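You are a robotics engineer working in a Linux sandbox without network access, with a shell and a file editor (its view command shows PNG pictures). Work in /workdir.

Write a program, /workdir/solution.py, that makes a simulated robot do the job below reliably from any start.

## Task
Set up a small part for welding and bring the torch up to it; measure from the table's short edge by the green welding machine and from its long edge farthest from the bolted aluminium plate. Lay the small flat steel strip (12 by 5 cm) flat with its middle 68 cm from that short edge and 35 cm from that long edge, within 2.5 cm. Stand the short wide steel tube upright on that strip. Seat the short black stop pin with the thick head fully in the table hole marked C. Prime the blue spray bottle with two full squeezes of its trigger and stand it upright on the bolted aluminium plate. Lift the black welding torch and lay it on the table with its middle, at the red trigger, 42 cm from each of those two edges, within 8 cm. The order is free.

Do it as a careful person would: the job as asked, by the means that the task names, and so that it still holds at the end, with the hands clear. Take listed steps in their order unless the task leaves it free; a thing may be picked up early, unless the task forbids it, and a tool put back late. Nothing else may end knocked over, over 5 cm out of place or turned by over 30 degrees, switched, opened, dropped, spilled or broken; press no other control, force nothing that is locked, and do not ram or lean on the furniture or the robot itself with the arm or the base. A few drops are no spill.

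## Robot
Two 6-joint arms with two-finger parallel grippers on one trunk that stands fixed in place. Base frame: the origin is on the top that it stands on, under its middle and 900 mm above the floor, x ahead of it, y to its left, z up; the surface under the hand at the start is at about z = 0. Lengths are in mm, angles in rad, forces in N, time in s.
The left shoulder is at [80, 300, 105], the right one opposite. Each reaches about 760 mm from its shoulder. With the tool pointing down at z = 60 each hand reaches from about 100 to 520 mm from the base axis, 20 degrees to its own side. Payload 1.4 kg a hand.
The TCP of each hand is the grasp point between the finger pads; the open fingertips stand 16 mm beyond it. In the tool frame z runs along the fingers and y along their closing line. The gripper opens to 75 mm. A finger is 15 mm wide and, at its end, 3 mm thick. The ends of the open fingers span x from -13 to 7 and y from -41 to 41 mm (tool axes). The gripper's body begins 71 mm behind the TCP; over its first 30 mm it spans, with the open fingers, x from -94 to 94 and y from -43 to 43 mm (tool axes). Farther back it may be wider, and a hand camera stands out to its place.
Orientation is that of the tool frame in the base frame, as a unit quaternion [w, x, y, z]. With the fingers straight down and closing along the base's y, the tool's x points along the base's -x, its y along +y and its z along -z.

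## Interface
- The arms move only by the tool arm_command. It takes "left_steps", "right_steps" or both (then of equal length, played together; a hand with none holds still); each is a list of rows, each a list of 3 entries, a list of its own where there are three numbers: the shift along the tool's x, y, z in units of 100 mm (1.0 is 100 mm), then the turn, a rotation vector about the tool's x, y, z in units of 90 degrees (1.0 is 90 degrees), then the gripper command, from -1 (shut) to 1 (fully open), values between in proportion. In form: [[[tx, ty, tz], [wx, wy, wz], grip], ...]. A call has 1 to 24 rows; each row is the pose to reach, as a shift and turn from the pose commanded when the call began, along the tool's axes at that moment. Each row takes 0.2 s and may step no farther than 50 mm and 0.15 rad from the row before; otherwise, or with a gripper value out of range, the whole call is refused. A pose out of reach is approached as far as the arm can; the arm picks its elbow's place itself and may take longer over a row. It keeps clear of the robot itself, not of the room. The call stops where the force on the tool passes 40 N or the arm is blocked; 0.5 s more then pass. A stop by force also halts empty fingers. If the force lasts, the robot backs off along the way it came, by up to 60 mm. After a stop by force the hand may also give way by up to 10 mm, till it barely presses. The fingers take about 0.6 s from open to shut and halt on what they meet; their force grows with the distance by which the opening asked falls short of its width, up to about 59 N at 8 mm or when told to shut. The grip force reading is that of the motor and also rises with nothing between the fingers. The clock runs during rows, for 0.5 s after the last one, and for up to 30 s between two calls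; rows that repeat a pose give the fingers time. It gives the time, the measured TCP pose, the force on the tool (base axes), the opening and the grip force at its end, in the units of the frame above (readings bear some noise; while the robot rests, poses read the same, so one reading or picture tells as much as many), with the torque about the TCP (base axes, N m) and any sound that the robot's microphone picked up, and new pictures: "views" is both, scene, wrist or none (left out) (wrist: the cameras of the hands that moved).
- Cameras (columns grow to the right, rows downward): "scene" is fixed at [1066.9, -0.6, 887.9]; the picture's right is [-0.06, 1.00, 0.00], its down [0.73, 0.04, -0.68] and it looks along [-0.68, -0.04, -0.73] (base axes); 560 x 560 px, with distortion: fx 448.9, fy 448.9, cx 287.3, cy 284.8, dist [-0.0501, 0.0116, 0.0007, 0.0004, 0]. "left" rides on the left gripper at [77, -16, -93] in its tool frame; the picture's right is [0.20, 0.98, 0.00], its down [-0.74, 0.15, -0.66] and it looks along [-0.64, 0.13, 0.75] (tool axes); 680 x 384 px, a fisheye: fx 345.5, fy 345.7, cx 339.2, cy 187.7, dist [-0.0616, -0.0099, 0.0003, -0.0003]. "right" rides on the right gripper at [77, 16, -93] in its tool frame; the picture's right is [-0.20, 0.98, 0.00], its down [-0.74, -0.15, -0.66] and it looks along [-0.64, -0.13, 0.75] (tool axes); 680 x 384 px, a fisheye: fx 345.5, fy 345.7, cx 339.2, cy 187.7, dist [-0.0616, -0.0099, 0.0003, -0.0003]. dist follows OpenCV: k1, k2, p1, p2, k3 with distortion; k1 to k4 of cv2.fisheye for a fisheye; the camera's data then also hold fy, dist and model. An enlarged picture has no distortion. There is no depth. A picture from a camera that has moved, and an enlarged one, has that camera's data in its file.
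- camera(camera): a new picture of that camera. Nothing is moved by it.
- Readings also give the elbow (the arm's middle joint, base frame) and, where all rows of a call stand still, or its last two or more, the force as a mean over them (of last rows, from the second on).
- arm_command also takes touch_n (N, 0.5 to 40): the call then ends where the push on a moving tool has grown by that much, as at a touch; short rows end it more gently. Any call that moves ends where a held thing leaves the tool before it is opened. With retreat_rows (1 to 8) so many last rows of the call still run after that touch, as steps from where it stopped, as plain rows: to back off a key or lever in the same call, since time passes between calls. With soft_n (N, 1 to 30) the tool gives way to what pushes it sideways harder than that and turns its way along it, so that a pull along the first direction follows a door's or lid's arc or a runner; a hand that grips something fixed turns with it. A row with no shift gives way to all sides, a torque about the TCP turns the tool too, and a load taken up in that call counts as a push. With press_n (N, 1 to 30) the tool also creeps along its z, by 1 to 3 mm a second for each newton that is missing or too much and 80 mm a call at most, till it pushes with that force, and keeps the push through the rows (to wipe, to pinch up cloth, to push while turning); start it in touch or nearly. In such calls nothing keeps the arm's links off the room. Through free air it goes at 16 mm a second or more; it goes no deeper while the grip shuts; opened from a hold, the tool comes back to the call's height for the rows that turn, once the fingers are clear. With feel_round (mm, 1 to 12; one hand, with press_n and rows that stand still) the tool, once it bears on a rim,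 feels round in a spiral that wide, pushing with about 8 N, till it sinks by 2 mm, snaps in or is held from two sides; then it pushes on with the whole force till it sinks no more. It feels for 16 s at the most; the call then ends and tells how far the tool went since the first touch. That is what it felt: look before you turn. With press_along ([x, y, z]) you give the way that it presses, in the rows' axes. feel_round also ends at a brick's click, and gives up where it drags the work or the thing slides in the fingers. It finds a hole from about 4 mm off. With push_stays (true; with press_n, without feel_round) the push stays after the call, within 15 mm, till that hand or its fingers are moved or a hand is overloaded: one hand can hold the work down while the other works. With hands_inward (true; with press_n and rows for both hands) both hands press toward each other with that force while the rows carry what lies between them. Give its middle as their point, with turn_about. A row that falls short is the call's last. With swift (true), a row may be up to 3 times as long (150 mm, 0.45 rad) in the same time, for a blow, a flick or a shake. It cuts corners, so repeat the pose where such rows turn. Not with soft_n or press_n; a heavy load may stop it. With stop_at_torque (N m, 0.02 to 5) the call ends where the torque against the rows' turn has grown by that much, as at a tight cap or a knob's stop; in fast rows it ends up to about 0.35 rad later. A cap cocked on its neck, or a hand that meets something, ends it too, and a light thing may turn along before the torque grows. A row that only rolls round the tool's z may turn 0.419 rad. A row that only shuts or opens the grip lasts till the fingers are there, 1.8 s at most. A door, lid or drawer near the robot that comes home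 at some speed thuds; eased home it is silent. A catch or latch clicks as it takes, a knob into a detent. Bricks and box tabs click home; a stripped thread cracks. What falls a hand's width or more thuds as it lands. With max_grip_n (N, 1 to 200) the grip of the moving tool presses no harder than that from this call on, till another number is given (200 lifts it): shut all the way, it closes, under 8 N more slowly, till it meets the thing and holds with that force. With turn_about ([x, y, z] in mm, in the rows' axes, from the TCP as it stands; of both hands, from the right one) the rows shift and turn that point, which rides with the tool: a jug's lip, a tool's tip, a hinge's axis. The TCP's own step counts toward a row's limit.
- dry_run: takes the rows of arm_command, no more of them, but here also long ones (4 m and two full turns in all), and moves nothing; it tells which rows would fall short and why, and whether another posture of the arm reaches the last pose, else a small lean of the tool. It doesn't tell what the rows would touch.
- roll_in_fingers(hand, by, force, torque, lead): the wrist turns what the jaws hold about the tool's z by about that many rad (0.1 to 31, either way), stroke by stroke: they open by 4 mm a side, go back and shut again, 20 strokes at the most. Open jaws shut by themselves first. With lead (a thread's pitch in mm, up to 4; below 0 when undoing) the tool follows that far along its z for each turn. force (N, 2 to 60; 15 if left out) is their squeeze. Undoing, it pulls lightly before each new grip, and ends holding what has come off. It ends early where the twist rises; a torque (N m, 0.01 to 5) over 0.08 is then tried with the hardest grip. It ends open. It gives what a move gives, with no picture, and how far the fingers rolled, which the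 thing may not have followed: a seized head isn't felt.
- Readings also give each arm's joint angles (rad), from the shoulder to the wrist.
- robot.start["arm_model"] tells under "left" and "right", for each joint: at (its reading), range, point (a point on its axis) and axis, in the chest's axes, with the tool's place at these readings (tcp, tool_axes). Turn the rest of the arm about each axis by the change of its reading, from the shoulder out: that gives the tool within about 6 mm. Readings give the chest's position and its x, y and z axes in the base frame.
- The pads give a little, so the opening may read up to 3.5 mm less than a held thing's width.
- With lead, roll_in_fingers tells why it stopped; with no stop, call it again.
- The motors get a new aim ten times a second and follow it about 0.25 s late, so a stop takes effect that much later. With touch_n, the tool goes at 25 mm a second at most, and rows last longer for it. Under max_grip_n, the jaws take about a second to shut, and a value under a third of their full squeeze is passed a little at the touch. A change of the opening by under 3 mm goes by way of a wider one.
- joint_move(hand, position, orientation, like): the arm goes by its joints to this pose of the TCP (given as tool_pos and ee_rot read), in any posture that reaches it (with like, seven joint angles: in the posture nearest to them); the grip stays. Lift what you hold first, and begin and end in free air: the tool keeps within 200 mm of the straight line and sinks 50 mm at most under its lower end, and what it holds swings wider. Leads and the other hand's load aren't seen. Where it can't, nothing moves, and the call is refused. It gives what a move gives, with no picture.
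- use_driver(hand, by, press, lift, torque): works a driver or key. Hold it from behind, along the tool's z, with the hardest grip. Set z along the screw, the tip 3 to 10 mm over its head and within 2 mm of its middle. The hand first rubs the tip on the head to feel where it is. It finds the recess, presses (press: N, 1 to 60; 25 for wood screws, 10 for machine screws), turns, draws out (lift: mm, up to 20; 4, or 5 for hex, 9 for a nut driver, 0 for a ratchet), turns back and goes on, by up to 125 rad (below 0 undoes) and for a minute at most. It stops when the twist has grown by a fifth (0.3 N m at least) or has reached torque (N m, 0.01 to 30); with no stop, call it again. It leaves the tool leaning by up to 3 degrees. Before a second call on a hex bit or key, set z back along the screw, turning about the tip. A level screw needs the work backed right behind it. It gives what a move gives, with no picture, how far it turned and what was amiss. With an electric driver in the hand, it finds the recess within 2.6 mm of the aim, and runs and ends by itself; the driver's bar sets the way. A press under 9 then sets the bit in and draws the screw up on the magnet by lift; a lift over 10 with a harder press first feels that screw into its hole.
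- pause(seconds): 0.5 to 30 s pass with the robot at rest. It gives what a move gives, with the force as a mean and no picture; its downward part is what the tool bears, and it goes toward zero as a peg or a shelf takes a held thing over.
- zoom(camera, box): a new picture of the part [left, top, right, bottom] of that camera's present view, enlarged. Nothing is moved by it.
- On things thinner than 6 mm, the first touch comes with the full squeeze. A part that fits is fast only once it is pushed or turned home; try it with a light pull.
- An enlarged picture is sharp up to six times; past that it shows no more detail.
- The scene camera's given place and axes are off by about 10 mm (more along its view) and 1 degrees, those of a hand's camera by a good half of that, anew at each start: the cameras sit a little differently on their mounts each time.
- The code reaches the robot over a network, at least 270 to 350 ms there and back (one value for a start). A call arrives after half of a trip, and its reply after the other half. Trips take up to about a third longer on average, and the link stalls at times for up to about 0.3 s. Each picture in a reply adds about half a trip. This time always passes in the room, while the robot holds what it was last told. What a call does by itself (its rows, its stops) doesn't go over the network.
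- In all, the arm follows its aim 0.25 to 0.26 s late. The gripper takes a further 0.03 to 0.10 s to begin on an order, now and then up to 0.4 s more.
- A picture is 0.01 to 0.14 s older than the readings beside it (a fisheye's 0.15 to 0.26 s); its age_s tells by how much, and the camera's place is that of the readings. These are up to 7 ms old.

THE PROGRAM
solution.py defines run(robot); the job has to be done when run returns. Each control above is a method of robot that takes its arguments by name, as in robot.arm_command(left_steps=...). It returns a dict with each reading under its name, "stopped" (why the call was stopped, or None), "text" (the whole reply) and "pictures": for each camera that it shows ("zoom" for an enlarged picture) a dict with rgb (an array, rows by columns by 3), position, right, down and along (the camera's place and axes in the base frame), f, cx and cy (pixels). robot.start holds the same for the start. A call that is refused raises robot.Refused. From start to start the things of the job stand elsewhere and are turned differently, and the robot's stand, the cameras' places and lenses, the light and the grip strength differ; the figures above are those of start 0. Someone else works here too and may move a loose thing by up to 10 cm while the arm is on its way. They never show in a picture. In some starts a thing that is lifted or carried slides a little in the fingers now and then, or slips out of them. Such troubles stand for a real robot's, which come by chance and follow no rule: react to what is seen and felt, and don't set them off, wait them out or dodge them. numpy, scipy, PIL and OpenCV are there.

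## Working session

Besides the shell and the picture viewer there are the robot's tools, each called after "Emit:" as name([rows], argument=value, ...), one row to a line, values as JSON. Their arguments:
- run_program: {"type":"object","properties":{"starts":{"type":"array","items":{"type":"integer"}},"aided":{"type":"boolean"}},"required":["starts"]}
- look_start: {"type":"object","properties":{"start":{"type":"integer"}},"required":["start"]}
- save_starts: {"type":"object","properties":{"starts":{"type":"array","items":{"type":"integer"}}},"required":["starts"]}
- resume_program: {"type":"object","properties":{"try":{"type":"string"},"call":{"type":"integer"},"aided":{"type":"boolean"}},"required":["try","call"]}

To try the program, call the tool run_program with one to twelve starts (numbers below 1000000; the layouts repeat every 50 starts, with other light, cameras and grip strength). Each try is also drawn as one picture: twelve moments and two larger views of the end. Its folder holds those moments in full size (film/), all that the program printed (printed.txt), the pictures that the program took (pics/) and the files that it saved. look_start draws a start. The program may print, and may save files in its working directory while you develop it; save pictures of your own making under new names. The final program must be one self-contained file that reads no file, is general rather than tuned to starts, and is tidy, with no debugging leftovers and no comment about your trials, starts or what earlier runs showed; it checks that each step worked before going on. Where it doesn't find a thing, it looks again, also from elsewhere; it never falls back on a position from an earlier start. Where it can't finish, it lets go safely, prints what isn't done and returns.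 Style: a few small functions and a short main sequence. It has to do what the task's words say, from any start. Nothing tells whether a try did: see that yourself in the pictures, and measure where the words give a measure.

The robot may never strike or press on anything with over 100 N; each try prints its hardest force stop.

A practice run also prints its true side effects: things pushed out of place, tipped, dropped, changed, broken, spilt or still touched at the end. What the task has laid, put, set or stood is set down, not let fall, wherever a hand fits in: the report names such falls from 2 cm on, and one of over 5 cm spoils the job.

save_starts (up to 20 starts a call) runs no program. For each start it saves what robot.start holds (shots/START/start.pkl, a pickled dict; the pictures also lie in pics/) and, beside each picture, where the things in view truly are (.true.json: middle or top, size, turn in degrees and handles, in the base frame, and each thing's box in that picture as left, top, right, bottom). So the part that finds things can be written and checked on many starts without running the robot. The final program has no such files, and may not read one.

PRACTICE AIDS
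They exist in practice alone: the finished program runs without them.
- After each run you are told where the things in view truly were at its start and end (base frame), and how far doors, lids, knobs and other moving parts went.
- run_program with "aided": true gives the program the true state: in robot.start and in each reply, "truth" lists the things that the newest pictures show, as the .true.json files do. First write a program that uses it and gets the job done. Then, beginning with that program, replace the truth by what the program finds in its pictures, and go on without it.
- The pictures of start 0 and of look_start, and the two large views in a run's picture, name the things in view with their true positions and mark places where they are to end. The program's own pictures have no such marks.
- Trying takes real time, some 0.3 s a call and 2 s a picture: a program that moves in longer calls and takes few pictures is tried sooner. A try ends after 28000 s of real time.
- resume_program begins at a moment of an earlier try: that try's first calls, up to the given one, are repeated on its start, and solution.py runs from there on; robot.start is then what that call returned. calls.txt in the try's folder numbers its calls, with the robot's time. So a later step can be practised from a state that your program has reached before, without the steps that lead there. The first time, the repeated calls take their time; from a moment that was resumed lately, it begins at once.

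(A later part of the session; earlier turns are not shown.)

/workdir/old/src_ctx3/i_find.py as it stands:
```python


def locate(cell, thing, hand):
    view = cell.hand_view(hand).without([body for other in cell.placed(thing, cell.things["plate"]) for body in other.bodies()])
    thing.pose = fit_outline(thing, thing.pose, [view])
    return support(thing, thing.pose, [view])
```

```bash
cd /workdir; cat src/f_hand.py src/g_cell.py src/h_plan.py
```

```text
# ---------------------------------------------------------------- one arm

class Failed(Exception):
    """A step did not work out."""


# How far an arm may differ from its readings: its foot, its joints' zeros, their sag, its camera's seat.
ARM_SPREADS = np.r_[[18] * 3, [0.05] * 6, [0.008] * 6, [0.5] * 3, [0.006] * 3]
# Where a hand looks from: its place from the arm's foot (y outward), heading and lean.
# The first is for the room beyond the table's end, and it rests at the last.
LOOKOUTS = [(120, 130, 200, 1.2, 0.5), (135, -50, 145, -1.0, 0.15), (205, -120, 180, -0.5, 0.6), (165, 20, 145, 0.0, 0.1)]


class Hand:
    """An arm with its gripper and camera. It learns its own errors from each picture that it registers."""

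    def __init__(self, robot, name, origin):
        self.robot, self.name, self.side = robot, name, 1 if name == "left" else -1
        self.foot = origin + FOOT * (1, self.side, 1)
        self.lookouts = [tools_at([self.foot + (x, y * self.side, z)], [heading * self.side], [lean])[0]
                         for x, y, z, heading, lean in LOOKOUTS]
        self.errors, self.sightings, self.open_views = np.zeros(len(ARM_SPREADS)), [], []
        self.asked, self.clicks, self.resting = WIDE_OPEN, 0, False
        self.load = self.grip = self.hold = None
        self.note(robot.start)
        view = View(robot.start["pictures"][name])
        self.told_mount = self.mount = inv(self.read) @ view.told
        self.learn(view)

    def note(self, reply):
        self.read = pose(reply[self.name + "_tool_pos"],
                         Rotation.from_quat(np.roll(reply[self.name + "_ee_rot"], -1)).as_matrix())
        self.joints = joints_for(pose(-FOOT * (1, self.side, 1)) @ self.read)
        self.opening = reply[self.name + "_opening"]
        self.clicks += "click" in str(reply.get("heard"))

    def holds(self):
        return self.load is not None and self.opening > self.grip.width - 8

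    def held(self):
        """The pose of the load."""
        return self.tool() @ self.hold

    def true_links(self, joints, errors):
        bent = joints + errors[3:9] + errors[9:15] * gravity_torques(links(joints))
        return pose(self.foot + errors[:3]) @ links(bent)

    def tool(self):
        """The true pose of the tool."""
        return self.true_links(self.joints, self.errors)[5]

    def joints_at(self, tools):
        """What the joints read when the tool truly is at these poses."""
        bent = joints_for(pose(-self.foot - self.errors[:3]) @ tools)
        return bent - self.errors[3:9] - self.errors[9:15] * gravity_torques(links(bent))

    def eased(self, tools):
        """The poses, leaned a little outward where the wrist can't bend far enough for them."""
        for _ in range(2):
            joints = self.joints_at(tools)
            lean = np.clip(joints[..., 3] + 0.03 - JOINT_HIGH[3], 0, 0.2) / 1.3
            axis = turn(joints[..., :1] * JOINT_AXES[0]) @ JOINT_AXES[3]
            tools = nudged(tools, np.concatenate([0 * axis, -lean[..., None] * axis], -1))
        return tools

    def learn(self, view):
        """Give the view its true pose, from the holes where they show, and improve the arm's model by it."""
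        if self.opening > WIDE_OPEN - 1 and len(self.open_views) < 8:
            self.open_views.append(view)
            self.mount = fit_mount(self.open_views, self.told_mount)
        view.pose = self.tool() @ nudged(self.mount, self.errors[15:])
        if len(register(view, *((3, 20) if len(self.sightings) > 3 else (7.5, 55)))):
            self.sightings.append((self.joints, view.pose, 6 * view.doubt))
            self.calibrate()
            view.pose = self.tool() @ nudged(self.mount, self.errors[15:])
        return view

    def calibrate(self):
        """Fit the arm's errors to the sightings, above all to the latest and to those from postures like the present one."""
        joints, cameras, doubts = (np.array(column) for column in zip(*self.sightings))
        age = np.arange(len(joints), 0, -1)
        noise = ((1 + 10 * length(joints - self.joints)) * age ** 0.3)[:, None] * np.repeat([0.2, 0.0008], 3)
        weights = inv(np.linalg.cholesky(doubts + np.eye(6) * noise[:, None] ** 2))

        def misses(amounts):
            errors = amounts * ARM_SPREADS
            expected = self.true_links(joints, errors)[:, 5] @ nudged(self.mount, errors[15:])
            return np.r_[(weights @ gap(expected, cameras)[..., None]).ravel(), amounts]

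        self.errors = least_squares(misses, self.errors / ARM_SPREADS, loss="soft_l1", f_scale=2).x * ARM_SPREADS

    def look(self):
        return self.learn(View(self.robot.camera(camera=self.name)["pictures"][self.name]))

    def rows(self, tools):
        """The argument of a call that leads through these true poses."""
        steps = inv(links(self.joints)[5]) @ links(self.joints_at(self.eased(tools)))[:, 5]
        grip = 2 * self.asked / WIDE_OPEN - 1
        return {self.name + "_steps": [[(step[:3, 3] / 100).tolist(), (turn_of(step[:3, :3]) * 2 / np.pi).tolist(), grip]
                                       for step in steps]}

    def reaches(self, tools):
        """Whether the robot, which keeps clear of itself, would go through these poses once it has got to the first."""
        text = self.robot.dry_run(**self.rows(np.r_[tools[:1], tools]))["text"]
        return "fall short" not in text or "fall short: row 1 (" in text

    def play(self, tools, **options):
        """Send one call through these true poses, and tell why it stopped early, if it did."""
        reply = self.robot.arm_command(**self.rows(tools), **options)
        self.note(reply)
        self.resting = False
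        return reply["stopped"] or any("out of reach" in key for key in reply)

    def move(self, goal, pace=30.0, **options):
        """Go straight to a pose, by up to pace (mm) a row, easing in and out."""
        while True:
            change = gap(self.tool(), goal)
            rows = int(1.6 * max(length(change[:3]), 300 * length(change[3:])) / pace) + 1
            shares = (1 - np.cos(np.linspace(0, np.pi, rows + 1)[1:25])) / 2
            stopped = self.play(between(self.tool(), goal, shares), **options)
            if stopped or rows <= 24:
                return stopped

    def settle(self, goal, within=1.0):
        """Correct for the joints' give until the tool stands at the pose."""
        for _ in range(4):
            change = gap(self.tool(), self.eased(goal))
            if max(length(change[:3]), 100 * length(change[3:])) < within:
                return
            if self.move(goal):
                raise Failed(f"the {self.name} hand can't get to where it should")

    def set_grip(self, opening):
        self.asked = float(np.clip(opening, 0, WIDE_OPEN))
        self.play(self.tool()[None])

    def press(self, force, rows):
        """Creep down until the tool pushes with this force."""
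        tool = self.tool()
        self.play(np.array([tool] * rows), press_n=force, press_along=(-tool[2, :3]).tolist())

    def balls(self):
        """Balls that fill the whole arm as it stands."""
        frames = self.true_links(self.joints, self.errors)
        hand, (arm, radii) = hand_balls(self.side, self.opening), arm_balls(frames)
        upper = np.linspace(frames[0, :3, 3], frames[1, :3, 3], 5)
        centres = np.r_[carry(frames[5], hand[:, :3]), arm, upper, at_height(upper[:1], 40)]
        return centres, np.r_[hand[:, 3], radii, [52] * 6]

    def bodies(self):
        """Convex sets of points that cover the arm, for leaving it out of pictures."""
        centres, radii = self.balls()
        ball = unit(np.array([way for way in product((-1, 0, 1), repeat=3) if any(way)], float))
        arm = [centre + 1.25 * radius * ball for centre, radius in zip(centres, radii) if radius > 12]
        return arm + self.fingers() + [self.foot + FOOT_PLATE * list(product((-1, 1), (-1, 1), (0, 1)))]

    def fingers(self):
        return [carry(self.tool(), finger) for finger in fingers(self.opening, 1.5)]


# ---------------------------------------------------------------- the cell and its cameras

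# The two far corners of the table, from its middle, hold other tools; the arms keep out of them.
NO_GO = [block(-5, 460, 220, 0, 260) + (0, 505, 0),
         block(105, 460, 250, 0, 135) - (0, 485, 0), block(160, 460, 140, 0, 260) - (0, 540, 0)]


class Cell:
    """The robot's hands, the scene camera and what is known of the table."""

    def __init__(self, robot):
        self.robot, self.things = robot, make_things()
        self.scene = View(robot.start["pictures"]["scene"])
        nodes = register(self.scene, most_shift=60)
        self.holes, self.seen = find_table(self.scene, nodes)
        shift, ahead = gap(self.scene.told, self.scene.pose)[:3], self.scene.pose[:3, 2]
        self.origin = shift - ahead * shift[2] / ahead[2]
        self.hands = [Hand(robot, name, self.origin) for name in ("right", "left")]
        self.no_go = Thing("the corners where other tools are kept", [(box, ANY) for box in NO_GO])
        self.no_go.pose = pose(self.holes.mean((0, 1)))
        self.hole_c, self.welder_side, self.squeezes = None, None, 0
        self.random = np.random.default_rng(0)

    def measurable(self):
        """Whether the landmarks that the job is measured from have been found."""
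        return self.welder_side is not None and self.things["plate"].pose is not None

    def other(self, hand):
        return self.hands[hand is self.hands[0]]

    def placed(self, *spared):
        """The things whose places are known and that no hand holds."""
        spared += tuple(hand.load for hand in self.hands)
        return [thing for thing in self.things.values() if thing.pose is not None and thing not in spared]

    def scene_view(self, centre, half):
        """An enlarged picture from the scene camera of what lies within half (mm) of a point."""
        size = half * self.scene.focus[0] / self.scene.local(centre)[2]
        box = np.r_[self.scene.project(centre) - size, self.scene.project(centre) + size]
        box = np.clip(box, 0, np.tile(self.scene.log.shape[1::-1], 2)).round().astype(int)
        view = View(self.robot.zoom(camera="scene", box=box.tolist())["pictures"]["zoom"])
        view.pose = self.scene.pose
        return view.without(self.hands[0].bodies() + self.hands[1].bodies())

    def hand_view(self, hand):
        view = hand.look()
        return view.without(hand.fingers() + self.other(hand).bodies())


# ---------------------------------------------------------------- planning

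BACK, NEAR, LIFT, HOVER, ROOM = 66.0, 38.0, 40.0, 30.0, 20.0
WRIST_GIVE = 0.3


def margins(cell, hand, tools, opening, spared=(), under_way=False):
    """How far (mm) the arm keeps from things, from the robot and from the joints' ends at each pose.

    Under way, its load and the table count too.
    """
    room, tools = joint_room(hand.joints_at(tools), WRIST_GIVE), hand.eased(tools)
    frames = hand.true_links(hand.joints_at(tools), hand.errors)
    balls = hand_balls(hand.side, opening)
    if hand.load and under_way:
        balls = np.r_[balls, np.pad(carry(hand.hold, hand.load.skin), ((0, 0), (0, 1)))]
    own, (arm, arm_radii) = carry(tools, balls[:, :3]), arm_balls(frames)
    centres, radii = np.concatenate([own, arm], -2), np.r_[balls[:, 3], arm_radii]
    gaps = [thing.distance(centres) for thing in cell.placed(*spared) + [cell.no_go]]
    gaps.append(to_segment(centres, cell.origin, cell.origin + (0, 0, 900)) - 45)
    heights = (centres[..., 2] - radii).min(-1)
    limits = [(np.min(gaps, 0) - radii).min(-1), room,
              heights - 15 if under_way else np.where(heights > -0.5, ROOM, heights)]
    shoulder, elbow = frames[..., 0, :3, 3], frames[..., 1, :3, 3]
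    for start, end in ((shoulder, elbow), (shoulder, at_height(shoulder, 0))):
        limits.append((to_segment(own, start, end) - balls[:, 3]).min(-1) - 40)
    limits.append((length(np.maximum(abs(own - hand.foot) - FOOT_PLATE, 0)) - balls[:, 3]).min(-1) - 15)
    others, other_radii = cell.other(hand).balls()
    big, others, other_radii = radii > 14, others[other_radii > 14], other_radii[other_radii > 14]
    apart = length(centres[..., big, None, :] - others) - radii[big, None] - other_radii
    return np.min(limits + [apart.min((-1, -2)) - 30], 0)


def way_through(start, stops):
    """Poses close together along straight legs."""
    legs = zip([start, *stops], stops)
    return np.concatenate([between(a, b, np.linspace(0, 1, 2 + int(extent(a, b) / 18))) for a, b in legs])


def extent(start, end):
    """How far the parts of a hand move between two poses."""
    change = gap(start, end)
    return length(change[..., :3]) + 120 * length(change[..., 3:])


def route(cell, hand, goal):
    """Stops on a short way to the goal that keeps clear of everything."""
    start, random = hand.tool(), cell.random
    tilt = 0 if hand.load else 0.35

    def clear(tools):
        return margins(cell, hand, tools, hand.opening, under_way=True)

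    def stops_near(share):
        changes = random.normal(size=(250, 6)) * (60, 60, 45, tilt, tilt, 0.5) * random.uniform(0.2, 2, (250, 1))
        stops = nudged(between(start, goal, [share]), changes + (0, 0, 25, 0, 0, 0))
        return stops[clear(stops) > ROOM]

    def ways():
        yield [goal]
        detours = [[stop, goal] for stop in stops_near(0.5)]
        detours += [[one, two, goal] for one, two in zip(stops_near(0.1), stops_near(0.9))]
        yield from sorted(detours, key=lambda way: extent(np.array([start, *way[:-1]]), np.array(way)).sum())

    best, ends = (-np.inf, None), clear(np.array([start, goal]))
    for way in ways():
        tools = way_through(start, way)
        needed = np.minimum(ends[0] + extent(start, tools) / 6, ends[1] + extent(tools, goal) / 6).clip(None, ROOM + 1) - 1
        margin = clear(tools)
        if (margin >= needed).all():
            return way
        best = max(best, ((margin - np.minimum(needed, 6)).min(), way), key=first)
    if best[0] < 0:
        raise Failed(f"no free way for the {hand.name} hand")
    return best[1]


def leave_corner(cell, hand):
    """A hand that stands right beside the other tools first moves straight inward."""
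    (centres, radii), inward = hand.balls(), pose((0, -60 * hand.side, 0)) @ hand.tool()
    if (cell.no_go.distance(centres) < radii).any() and margins(cell, hand, inward[None], hand.opening)[0] > 0:
        hand.move(inward, 15)


def travel(cell, hand, goal):
    leave_corner(cell, hand)
    for stop in route(cell, hand, goal):
        if hand.move(stop, 25 if hand.load else 40):
            raise Failed(f"the {hand.name} hand was stopped on its way")


def vantage(cell, hand, lookout, stray):
    """A pose with room for the hand near the lookout, another one each time; None if there is none."""
    spreads = np.linspace(stray, 2.5, 60)[:, None] * (20, 20, 8, 0, 0, 0.2)
    tools = nudged(lookout, cell.random.normal(size=spreads.shape) * spreads)
    return next(iter(tools[margins(cell, hand, tools, hand.opening, under_way=True) > 12]), None)


def visit(cell, hand, lookout, stray=0.3):
    """Go to a lookout; tells whether there was room."""
    tool = vantage(cell, hand, lookout, stray)
    if tool is not None:
        travel(cell, hand, tool)
    return tool is not None


def rest(cell, *hands):
    for hand in hands or cell.hands:
        hand.resting = hand.resting or visit(cell, hand, hand.lookouts[-1])


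def worth(cell, hand, tools, opening, spared=(), room=ROOM):
    """How good these poses are to come up to, work in and rise from: roomy, with the joints far from their ends."""
    balls, slack = hand_balls(hand.side, opening), joint_room(hand.joints_at(tools))
    usable = (slack > 7) & ((carry(tools, balls[:, :3])[..., 2] - balls[:, 3]).min(-1) > -0.5)
    margin, tools = np.zeros(len(tools)), tools[usable]
    if len(tools):
        near = [margins(cell, hand, backed(tools, back), opening, spared) for back in np.linspace(0, BACK, 4)]
        margin[usable] = np.min(near + [joint_room(hand.joints_at(raised(tools, LIFT)), WRIST_GIVE)], 0)
    margin = np.minimum(margin, np.minimum(room, ROOM))
    return np.where(margin > 3, margin + np.minimum(slack - 70, 0) / 10, -np.inf)


def room_at(cell, thing, ends):
    """How far the thing would be from the others, but for those that it rests on, in each of these poses."""
    points = carry(ends, thing.skin)
    others = [other for other in cell.placed(thing) if other.top() > points[..., 2].min() + 1]
    return np.min([other.distance(points).min(-1) for other in others] + [np.full(len(ends), 999)], 0)


def end_worths(cell, hand, thing, tool, opening, ends, room):
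    """How well each of the ends, with this room round it, suits a hand that holds the thing with this tool pose on it."""
    return worth(cell, hand, ends @ tool, opening, (thing,), room - 4) - extent(thing.pose @ tool, ends @ tool) / 100


def choose_grip(cell, thing, ends):
    """The hand, the grip and the tool pose on the thing with the most room for moving it to one of the ends, or None."""
    options, best, room = [], (-np.inf, None), room_at(cell, thing, ends)
    for hand, grip in product(cell.hands, thing.grips):
        picks = thing.pose @ grip.skew @ grip.tools
        merit = worth(cell, hand, picks, grip.opening) - extent(hand.tool(), picks) / 100
        merit -= grip.cost + 3 * thing.tried[hand, grip.opening]
        options += [(merit[k], hand, grip, grip.tools[k]) for k in np.nonzero(np.isfinite(merit))[0]]
    for merit, hand, grip, tool in sorted(options, key=first, reverse=True):
        if merit + ROOM > best[0]:
            total = merit + end_worths(cell, hand, thing, tool, grip.opening, ends, room).max()
            pick = thing.pose @ grip.skew @ tool
            if total > best[0] and hand.reaches(np.array([backed(pick, back) for back in (BACK, NEAR, -3)])):
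                best = total, (hand, grip, tool)
    return best[1]
```

```bash
cd /workdir; cat src/d_things.py src/i_find.py
```

```text
# ---------------------------------------------------------------- the things

# Weights on log R, G, B that make a thing stand out from the table.
DARK, BLUE, NAVY, STEEL = np.float32([(-0.33, -0.33, -0.33), (-1, 0.2, 0.8), (-1.2, 0, 0.6), (-1.6, -0.3, 1.6)])
RED, ORANGE, GREEN, ANY = np.float32([(1, -1, 0), (1, 0, -1), (-0.6, 1.3, -0.7), (0, 0, 0)])


def lathe(*rings, power=2.0):
    """Points of a body of rings, each (z, radius) or (z, half length, half width)."""
    ring = circle(1, 28)
    ring = np.sign(ring) * np.abs(ring) ** (2 / power)
    return np.concatenate([at_height(ring * radii, z) for z, *radii in rings])


def slab(profile, width):
    """Points of a prism across y with this (x, z) profile."""
    return np.array([(x, y, z) for x, z in profile for y in (-width / 2, width / 2)], float)


def block(x0, x1, width, z0, z1):
    return slab(product((x0, x1), (z0, z1)), width)


def laid(points, z, x=0.0, y=0.0, yaw=0.0):
    """Points of a body along z, laid along x at this height."""
    return carry(upright(x, y, z, yaw) @ pose(axes=turn((0, np.pi / 2, 0))), points)


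# Tool poses on a thing, its width there, the opening to come with, a penalty, and a turn that shutting takes out.
Grip = namedtuple("Grip", "tools width opening cost skew", defaults=[np.eye(4)])
ALL_ROUND, ALONG, ACROSS = np.arange(24) * np.pi / 12, (0, np.pi), (np.pi / 2, -np.pi / 2)


class Thing:
    """A body of convex parts and flat marks, each with its colour cue; the ways to grip it; where it is believed to be."""

    def __init__(self, name, parts, probes=(), grips=(), period=2 * np.pi, lying=(), marks=(), extras=()):
        self.name, self.parts, self.marks, self.probes, self.grips = name, parts, marks, probes, grips
        self.period, self.rests = period, [np.eye(4), *lying]
        self.solids = [points for points, _ in parts] + list(extras)
        self.points = np.concatenate(self.solids)
        self.faces = [np.unique(ConvexHull(points).equations.round(4), axis=0) for points in self.solids]
        self.middle = (self.points.min(0) + self.points.max(0)) / 2
        self.radius = length(self.points - self.middle).max()
        self.skin = skin_of(self.solids)
        self.flat = np.ptp(self.points[:, 2]) < 15
        self.pose, self.left_at, self.was_lifted, self.tried = None, None, False, Counter()

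    def distance(self, points, frame=None):
        """Distance of points from the body; a lower bound where it is large."""
        local = carry(inv(self.pose if frame is None else frame), points.reshape(-1, 3))
        result = length(local - np.clip(local, self.points.min(0), self.points.max(0)))
        near = result < 70
        result[near] = np.min([(local[near] @ f[:, :3].T + f[:, 3]).max(1) for f in self.faces], 0)
        return result.reshape(points.shape[:-1])

    def place(self):
        return carry(self.pose, self.middle)

    def top(self):
        return carry(self.pose, self.points)[:, 2].max()

    def bottom(self, frame):
        return carry(frame, self.points)[:, 2].min()

    def stands(self):
        return self.pose is not None and self.pose[2, 2] > 0.9

    def bodies(self):
        return [carry(self.pose, points) for points in self.solids]


def skin_of(parts, apart=18):
    """Points spread evenly over the hulls of these sets of points."""
    shares = np.array([(a, b, 8 - a - b) for a in range(9) for b in range(9 - a)]) / 8
    points = np.concatenate([(shares @ part[ConvexHull(part).simplices]).reshape(-1, 3) for part in parts])
    points = points[np.argsort(-length(points - points.mean(0)))]
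    return points[np.unique(np.floor(points / apart), axis=0, return_index=True)[1]]


def make_things():
    on_side = turn((0, np.pi / 2, 0))
    steep, slanted = (0, 0.2, -0.2), (0.5, -0.5, -0.65, -0.75, -0.85, 0.8, 1.05)
    flanking = (1.3, 1.57, 1.85, -1.3, -1.57, -1.85)
    strip = Thing(
        "strip", [(block(-59.7, 59.7, 49.4, 5.4, 6), STEEL)],
        [(STEEL, list(product((-50, -25, 0, 25, 50), (-16, 0, 16), (5,))))],
        [Grip(tools_at([(x, 0, 17)], ALONG, [0]), 50, opening, abs(x) / 4 + (70 - opening) / 2)
         for x in (0, -22, 22) for opening in (70, 61)], np.pi, extras=[block(-60, 60, 50, 0, 6)])
    tube = Thing(
        "tube", [(lathe((0, 18.6), (30, 18.6)), ANY)], [(DARK, lathe((30, 12.5))[::2], lathe((30, 17.3))[::2])],
        [Grip(tools_at([(0, 0, 23)], ALL_ROUND, steep), 38, 64, 0),
         Grip(backed(tools_at([(0, 0, 24)], ALL_ROUND, slanted), 10), 38, 58, 8),
         *(Grip(backed(tools_at([(0, 0, 15)], ALONG, flanking), 7), 38, opening, 0) for opening in (62, 50))],
        0, [pose((-15, 0, 19), on_side)],
        [(lathe((z, radius)), cue) for z in (0, 30) for radius, cue in ((16.2, DARK), (18.8, -DARK))])
    pin = Thing(
        "pin", [(lathe((22, 11.5), (23, 12.1), (63.8, 12.1), (64.7, 11.2)), DARK), (lathe((0, 5.2), (2, 7.2), (22, 7.2)), ANY)],
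        [(DARK, np.r_[lathe((30, 7), (55, 7))[::7], [(0, 0, 10), (0, 0, 20), (0, 0, 40)]])],
        [Grip(tools_at([(0, 0, 52)], ALL_ROUND, [0]), 24.6, 56, 0),
         Grip(backed(tools_at([(0, 0, 52)], ALL_ROUND, steep + slanted), 7), 24.6, 48, 8),
         *(Grip(backed(tools_at([(0, 0, 35), (0, 0, 50)], ALONG, flanking), back), 24.6, opening, back / 4)
           for back, opening in ((6, 52), (6, 37), (13, 44)))],
        0, [pose((-40, 0, 12.3), on_side)], [(lathe((64.7, 11.2)), DARK)])
    bottle = Thing("bottle", [
        (lathe((0, 38, 23), (5, 41, 26), (72, 41, 26), (88, 38.5, 24.5), (100, 33, 21.5), power=2.3), NAVY),
        (lathe((100, 33, 21.5), (120, 22, 16.5), (135, 15, 14), power=2.2), NAVY),
        (lathe((135, 13.7), (194, 13.3)), NAVY),
        (lathe((164, 16.3), (183, 16.3)), NAVY),
        (slab([(-32, 211), (-25, 221), (42, 224.5), (44, 205), (10, 194), (-16, 192.5)], 23), ANY),
        (slab([(-38, 185), (-32, 211), (-16, 192.5), (-32, 182)], 23), ANY),
        (block(44, 58, 16, 208, 223), NAVY),
        (slab([(31, 201), (40, 203), (47, 176), (40, 178)], 14), NAVY),
        (slab([(47, 176), (40, 178), (38, 157), (44, 157)], 14), NAVY)],
        [(BLUE, [(x, 0, 85) for x in (-32, -16, 0, 16, 32)] + [(0, 0, z) for z in (10, 110, 130, 150, 175)]
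          + [(-32, 0, 10), (32, 0, 10), (51, 0, 215), (42, 0, 165), (41, 0, 185)])],
        [Grip(tools_at([(-3, 0, 208)], ALONG, (0.75, 0.9, 1.05, 1.2, 1.35)), 23, 75, 30 * skew ** 2, upright(0, 0, 0, skew))
         for skew in np.arange(-5, 6) * 0.14]
        + [Grip(backed(tools_at([(0, 0, 144)], np.add.outer(ACROSS, (-0.2, 0, 0.2)).ravel(), (1.38, 1.5)), 4), 30.5, 48, 2)],
        lying=[pose((-70, 0, 26), on_side @ turn((0, 0, s * np.pi / 2))) for s in (-1, 1)])
    torch = Thing("torch", [
        (laid(lathe((-46, 17.8), (8, 17.8), (84, 17.2), (95, 13)), 17), DARK),
        (laid(lathe((-111, 12), (-46, 13.3)), 17), DARK),
        (np.array([(x, y, z) for x, y in ((33, -14), (33, -26), (82, -21), (82, -14)) for z in (11, 23)], float), RED),
        (laid(lathe((-1, 11), (30, 11), (52, 8)), 17, 201, -33, -0.785), ORANGE)],
        [(DARK, [(x, 0, 20) for x in range(-90, 91, 30)]), (RED, [(45, -22, 20), (70, -19, 20)]),
         (ORANGE, [(210, -42, 20), (227, -59, 20)])],
        [Grip(tools_at([(8, 0, 20)], [np.pi], [0]), 33, 70, 0), Grip(tools_at([(-10, 0, 20)], ALONG, [0]), 33, 70, 6)],
        extras=[laid(lathe((94, 8), (175, 8)), 17)])
    pendant = Thing(
        "pendant", [(block(-60, 60, 150, 0, 60), DARK)],
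        [(GREEN, [(10, y, 66) for y in (-24, -12, 0, 12, 24)]), (RED, [(42, -54, 80), (42, -54, 88)])],
        extras=[block(-60, 60, 150, 60, 70), lathe((60, 9), (84, 9)) + (2, 61, 0), lathe((60, 17), (92, 17)) + (42, -54, 0)])
    plate = Thing("plate", [(block(-135, 135, 260, 0, 13), ANY)], period=np.pi / 2)
    return {thing.name: thing for thing in (strip, tube, pin, bottle, torch, pendant, plate)}


# ---------------------------------------------------------------- keeping track of the things

SURE, LEAST = 0.6, 0.45
# What the hands can reach, from the robot's origin: as a rectangle, and as squares (middle, half size) to enlarge.
WORK_AREA = np.array([(110, -480), (560, 330)])
OVERVIEW = [((320, -220, 50), 230), ((340, 130, 20), 210), ((590, -30, 30), 240)]
TALL, LOW = ("bottle", "pendant"), ("torch", "pin", "strip", "tube")


def ground(cell, thing, frame):
    """The height of what lies under the middle of the thing in this pose."""
    below = at_height(carry(frame, thing.middle), 3)[None]
    return max([0.0] + [other.top() for other in cell.placed(thing) if other.flat and other.distance(below)[0] < 0])


def unhidden(cell, thing, views):
    bodies = [body for other in cell.placed(thing) if not other.flat for body in other.bodies()]
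    return [view.without(bodies) for view in views]


def best_match(cell, thing, views, guesses):
    """The support and the pose of the best fit from these guesses that doesn't lie within a larger thing."""
    larger, best = [other for other in cell.placed(thing) if other.radius > 75 and not other.flat], (0.0, None)
    for guess in guesses:
        frame = fit_outline(thing, raised(guess, ground(cell, thing, guess)), views, reaches=(8 + 6 * (thing.radius > 150), 8, 5, 3, 2))
        if thing.radius > 75 or all(other.distance(carry(frame, thing.skin)).min() > -5 for other in larger):
            best = max(best, (support(thing, frame, views), frame), key=first)
    return best


def search(cell, thing, views, area, rests):
    """The support and the pose of the best match for the thing within a rectangle."""
    guesses = likely_places(thing, views, *area, rests, 8)
    best = best_match(cell, thing, views, guesses)
    if best[0] < SURE + 0.1:
        nearby = [frame for guess in guesses[:3] for frame in slid(thing, guess, views)]
        best = max(best, best_match(cell, thing, views, nearby), key=first)
    return best


def spot(cell, thing, views, everywhere=False):
    """Find the thing in the views: where it was, else round about, standing or toppled. Tells whether it was found."""
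    views, best = unhidden(cell, thing, views), (0.0, None)
    for known in (thing.pose, thing.left_at):
        if known is not None and best[0] < SURE:
            frame = fit_outline(thing, known, views)
            best = max(best, (support(thing, frame, views) + 0.05, frame), key=first)
    corners = [] if thing.pose is None else [thing.place()[:2] - 190, thing.place()[:2] + 190]
    if everywhere or thing.pose is None:
        corners += list(cell.origin[:2] + WORK_AREA)
    for rests in (thing.rests[:1], thing.rests[1:]):
        if rests and best[0] < SURE:
            best = max(best, search(cell, thing, views, (np.min(corners, 0), np.max(corners, 0)), rests), key=first)
    if best[0] >= LEAST:
        thing.pose = best[1]
    return best[0] >= LEAST


def take_bearing(cell, thing, hand, near, far):
    """A level hand's camera sees no holes: the thing, as the scene camera places it, tells where the hand is."""
    spot(cell, thing, [far])
    seen = fit_outline(thing, thing.pose, [near], 5 * np.eye(6)[:3])
    found = support(thing, seen, [near]) > SURE
    hand.errors[:3] += found * gap(seen, thing.pose)[:3]
    return found


def locate(cell, thing, hand):
    """Look at the thing from the hand and from the scene camera; gives how far it is from where it was thought to be."""
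    expected, level = thing.pose, hand.tool()[2, 2] > -0.22
    views = [cell.hand_view(hand), cell.scene_view(thing.place(), thing.radius + 110)]
    if not (level and take_bearing(cell, thing, hand, *views) or spot(cell, thing, views)):
        raise Failed(f"the {thing.name} is not where it was")
    return differs(thing, expected, thing.pose)


def fit_held(thing, tool, hold, views):
    """The pose of a load on the tool: about as it was taken, unless it clearly has slid or swung in the fingers."""
    in_tool_axes = np.kron(np.eye(2), tool[:3, :3].T)

    def fitted(change, free):
        pivot = nudged(tool, change @ in_tool_axes)
        frame = fit_outline(thing, pivot @ hold, views, np.diag(free) @ in_tool_axes, pivot, (5, 3, 2, 2))
        return support(thing, frame, views), inv(tool) @ frame

    still = fitted(np.zeros(6), (2, 1.5, 0.02, 1e-4, 1e-4, 0.02))
    slides = [fitted((x, 0, z, 0, swing, 0), (3, 1.5, 3, 1e-3, 0.08, 0.02))
              for x, z, swing in product((0, 8, -8), (0, 8), (0, 0.2, -0.2)) if still[0] < SURE + 0.15]
    return max([(still[0] + 0.12, still[1]), (LEAST, hold)] + slides, key=first)[1]


def locate_held(cell, hand):
    """See how the load sits in the fingers now; gives the pictures."""
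    thing = hand.load
    if not hand.holds():
        raise Failed(f"the {thing.name} slipped out")
    views = [cell.hand_view(hand), cell.scene_view(carry(hand.held(), thing.middle), thing.radius + 70)]
    hand.hold = fit_held(thing, hand.tool(), hand.hold, unhidden(cell, thing, views))
    return [view.without([carry(hand.held(), points) for points in thing.solids]) for view in views]


def find_hole_c(cell, views):
    """The big hole within reach that is marked C, or None while the mark doesn't show."""
    holes = cell.holes[np.round(cell.holes.sum(2) / PITCH) % 2 == 0]
    holes = holes[(np.clip(holes[:, :2], *(cell.origin[:2] + WORK_AREA)) == holes[:, :2]).all(1)]
    scores = [max(marked_c(view, hole) for view in views) for hole in holes]
    return holes[np.argmax(scores)] if max(scores) > 0.7 else None


def green_share(view):
    """The share of the picture that is green against its own whites."""
    colours = cv2.GaussianBlur(view.log, (0, 0), 2)[view.cover == view.cover.max()]
    white = np.median(colours[colours.sum(1) >= np.percentile(colours.sum(1), 75)], 0)
    red, green, blue = (colours - white).T
    return np.mean((green > red + 0.02) & (green > blue + 0.05) & (colours.mean(1) > np.log(40)))


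def find_welder(cell):
    """The side (1 is left) on which the green machine stands beyond the table, or None if the pictures don't tell."""
    green = {}
    for hand in cell.hands:
        if visit(cell, hand, hand.lookouts[0]):
            green[hand.side] = green_share(*unhidden(cell, None, [cell.hand_view(hand)]))
        rest(cell, hand)
    return next((side for side in green if green[side] > 0.002 + 3 * green.get(-side, 0)), None)


def look_over(cell, stray):
    """Look over the table from the scene camera and from both hands, and find what is on it."""
    things = cell.things
    for _ in range(1 if all(hand.resting for hand in cell.hands) else 2):
        views = [cell.scene_view(cell.origin + middle, half) for middle, half in OVERVIEW]
        views += [cell.hand_view(hand) for hand in cell.hands]
        for name in TALL:
            spot(cell, things[name], views, True)
        rest(cell)
    for hand in cell.hands:
        views += [cell.hand_view(hand) for lookout in hand.lookouts[1:-1] if visit(cell, hand, lookout, stray)]
        rest(cell, hand)
    if things["plate"].pose is None:
        things["plate"].pose = find_plate(things["plate"], unhidden(cell, things["plate"], views), cell.holes, cell.seen)
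    for name in TALL + LOW:
        if not spot(cell, things[name], views, True):
            things[name].pose = None
    if cell.hole_c is None:
        cell.hole_c = find_hole_c(cell, unhidden(cell, things["plate"], views))
    if cell.welder_side is None:
        cell.welder_side = find_welder(cell)


def survey(cell):
    """Look over the table until all is found, each time from farther off the usual lookouts."""
    for stray in (0.3, 1.5, 2.2):
        look_over(cell, stray)
        if cell.measurable() and len(cell.placed()) == len(cell.things):
            return


def measured(cell, from_short, from_long):
    """The point at these distances from the short edge by the welding machine and the long edge far from the plate."""
    middle, half = cell.holes.mean((0, 1)), np.array(TABLE_HOLES) * PITCH / 2
    sides = np.sign(middle[0] - cell.things["plate"].place()[0]), cell.welder_side
    return middle + (*(sides * (half - (from_long, from_short))), 0)
```

```bash
cd /workdir; ls runs/022_start23 runs/022_start23/film; ls runs/022_start23/pics | head -150 | tr '\n' ' '; sed -n 95,140p runs/022_start23/calls.txt | cut -c1-260
```

```text
runs/022_start23:
calls.txt
film
film.png
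log.pkl
pics
printed.txt
solution.py

runs/022_start23/film:
00_0s.png
01_78s.png
02_126s.png
03_260s.png
04_376s.png
05_591s.png
06_892s.png
07_1271s.png
08_1702s.png
09_2113s.png
10_2468s.png
11_2779s.png
000_left.json 000_left.png 000_right.json 000_right.png 000_scene.json 000_scene.png 001_zoom.json 001_zoom.png 003_zoom.json 003_zoom.png 004_zoom.json 004_zoom.png 005_right.json 005_right.png 006_left.json 006_left.png 013_zoom.json 013_zoom.png 014_zoom.json 014_zoom.png 015_zoom.json 015_zoom.png 016_right.json 016_right.png 018_left.json 018_left.png 028_zoom.json 028_zoom.png 029_zoom.json 029_zoom.png 030_zoom.json 030_zoom.png 031_right.json 031_right.png 032_left.json 032_left.png 037_right.json 037_right.png 040_right.json 040_right.png 045_left.json 045_left.png 048_left.json 048_left.png 054_right.json 054_right.png 058_left.json 058_left.png 065_right.json 065_right.png 069_right.json 069_right.png 070_zoom.json 070_zoom.png 074_right.json 074_right.png 075_zoom.json 075_zoom.png 078_right.json 078_right.png 079_zoom.json 079_zoom.png 084_right.json 084_right.png 085_zoom.json 085_zoom.png 089_right.json 089_right.png 090_zoom.json 090_zoom.png 099_right.json 099_right.png 100_zoom.json 100_zoom.png 105_right.json 105_right.png 108_right.json 108_right.png 109_zoom.json 109_zoom.png 113_right.json 113_right.png 114_zoom.json 114_zoom.png 118_right.json 118_right.png 119_zoom.json 119_zoom.png 135_right.json 135_right.png 136_zoom.json 136_zoom.png 150_right.json 150_right.png 151_zoom.json 151_zoom.png 159_right.json 159_right.png 160_zoom.json 160_zoom.png 164_zoom.json 164_zoom.png 165_zoom.json 165_zoom.png 166_zoom.json 166_zoom.png 167_right.json 167_right.png 168_left.json 168_left.png 171_zoom.json 171_zoom.png 172_zoom.json 172_zoom.png 173_zoom.json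 173_zoom.png 174_right.json 174_right.png 175_left.json 175_left.png 178_right.json 178_right.png 180_right.json 180_right.png 183_left.json 183_left.png 185_left.json 185_left.png 189_zoom.json 189_zoom.png 191_zoom.json 191_zoom.png 192_zoom.json 192_zoom.png 193_right.json 193_right.png 194_left.json 194_left.png 197_right.json 197_right.png 199_right.json 199_right.png 203_left.json 203_left.png 205_left.json 205_left.png 207_zoom.json 207_zoom.png 209_zoom.json 209_zoom.png 95 305.4 s arm_command
96 305.7 s camera
97 306.6 s zoom
98 308.4 s arm_command
99 309.5 s arm_command
100 310.8 s arm_command
101 312.0 s arm_command
102 313.4 s arm_command
103 314.6 s arm_command
104 316.4 s arm_command
105 317.8 s arm_command
106 319.5 s arm_command
107 321.4 s arm_command
108 322.7 s arm_command
109 323.9 s arm_command
110 325.2 s arm_command
111 325.6 s camera
112 326.6 s zoom
113 328.8 s arm_command
114 330.1 s arm_command
115 331.3 s arm_command
116 332.6 s arm_command
117 333.8 s arm_command
118 335.1 s arm_command
119 336.4 s arm_command
120 338.2 s arm_command
121 339.4 s arm_command
122 340.7 s arm_command
123 342.0 s arm_command
124 343.3 s arm_command
125 343.7 s camera
126 344.7 s zoom
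127 376.1 s arm_command
128 377.2 s arm_command
129 378.3 s arm_command
130 379.4 s arm_command
131 381.5 s arm_command
132 382.6 s arm_command
133 382.9 s camera
134 383.8 s zoom
135 415.0 s arm_command
136 416.1 s arm_command
137 416.5 s zoom
138 417.1 s zoom
139 417.8 s zoom
140 418.5 s camera
```

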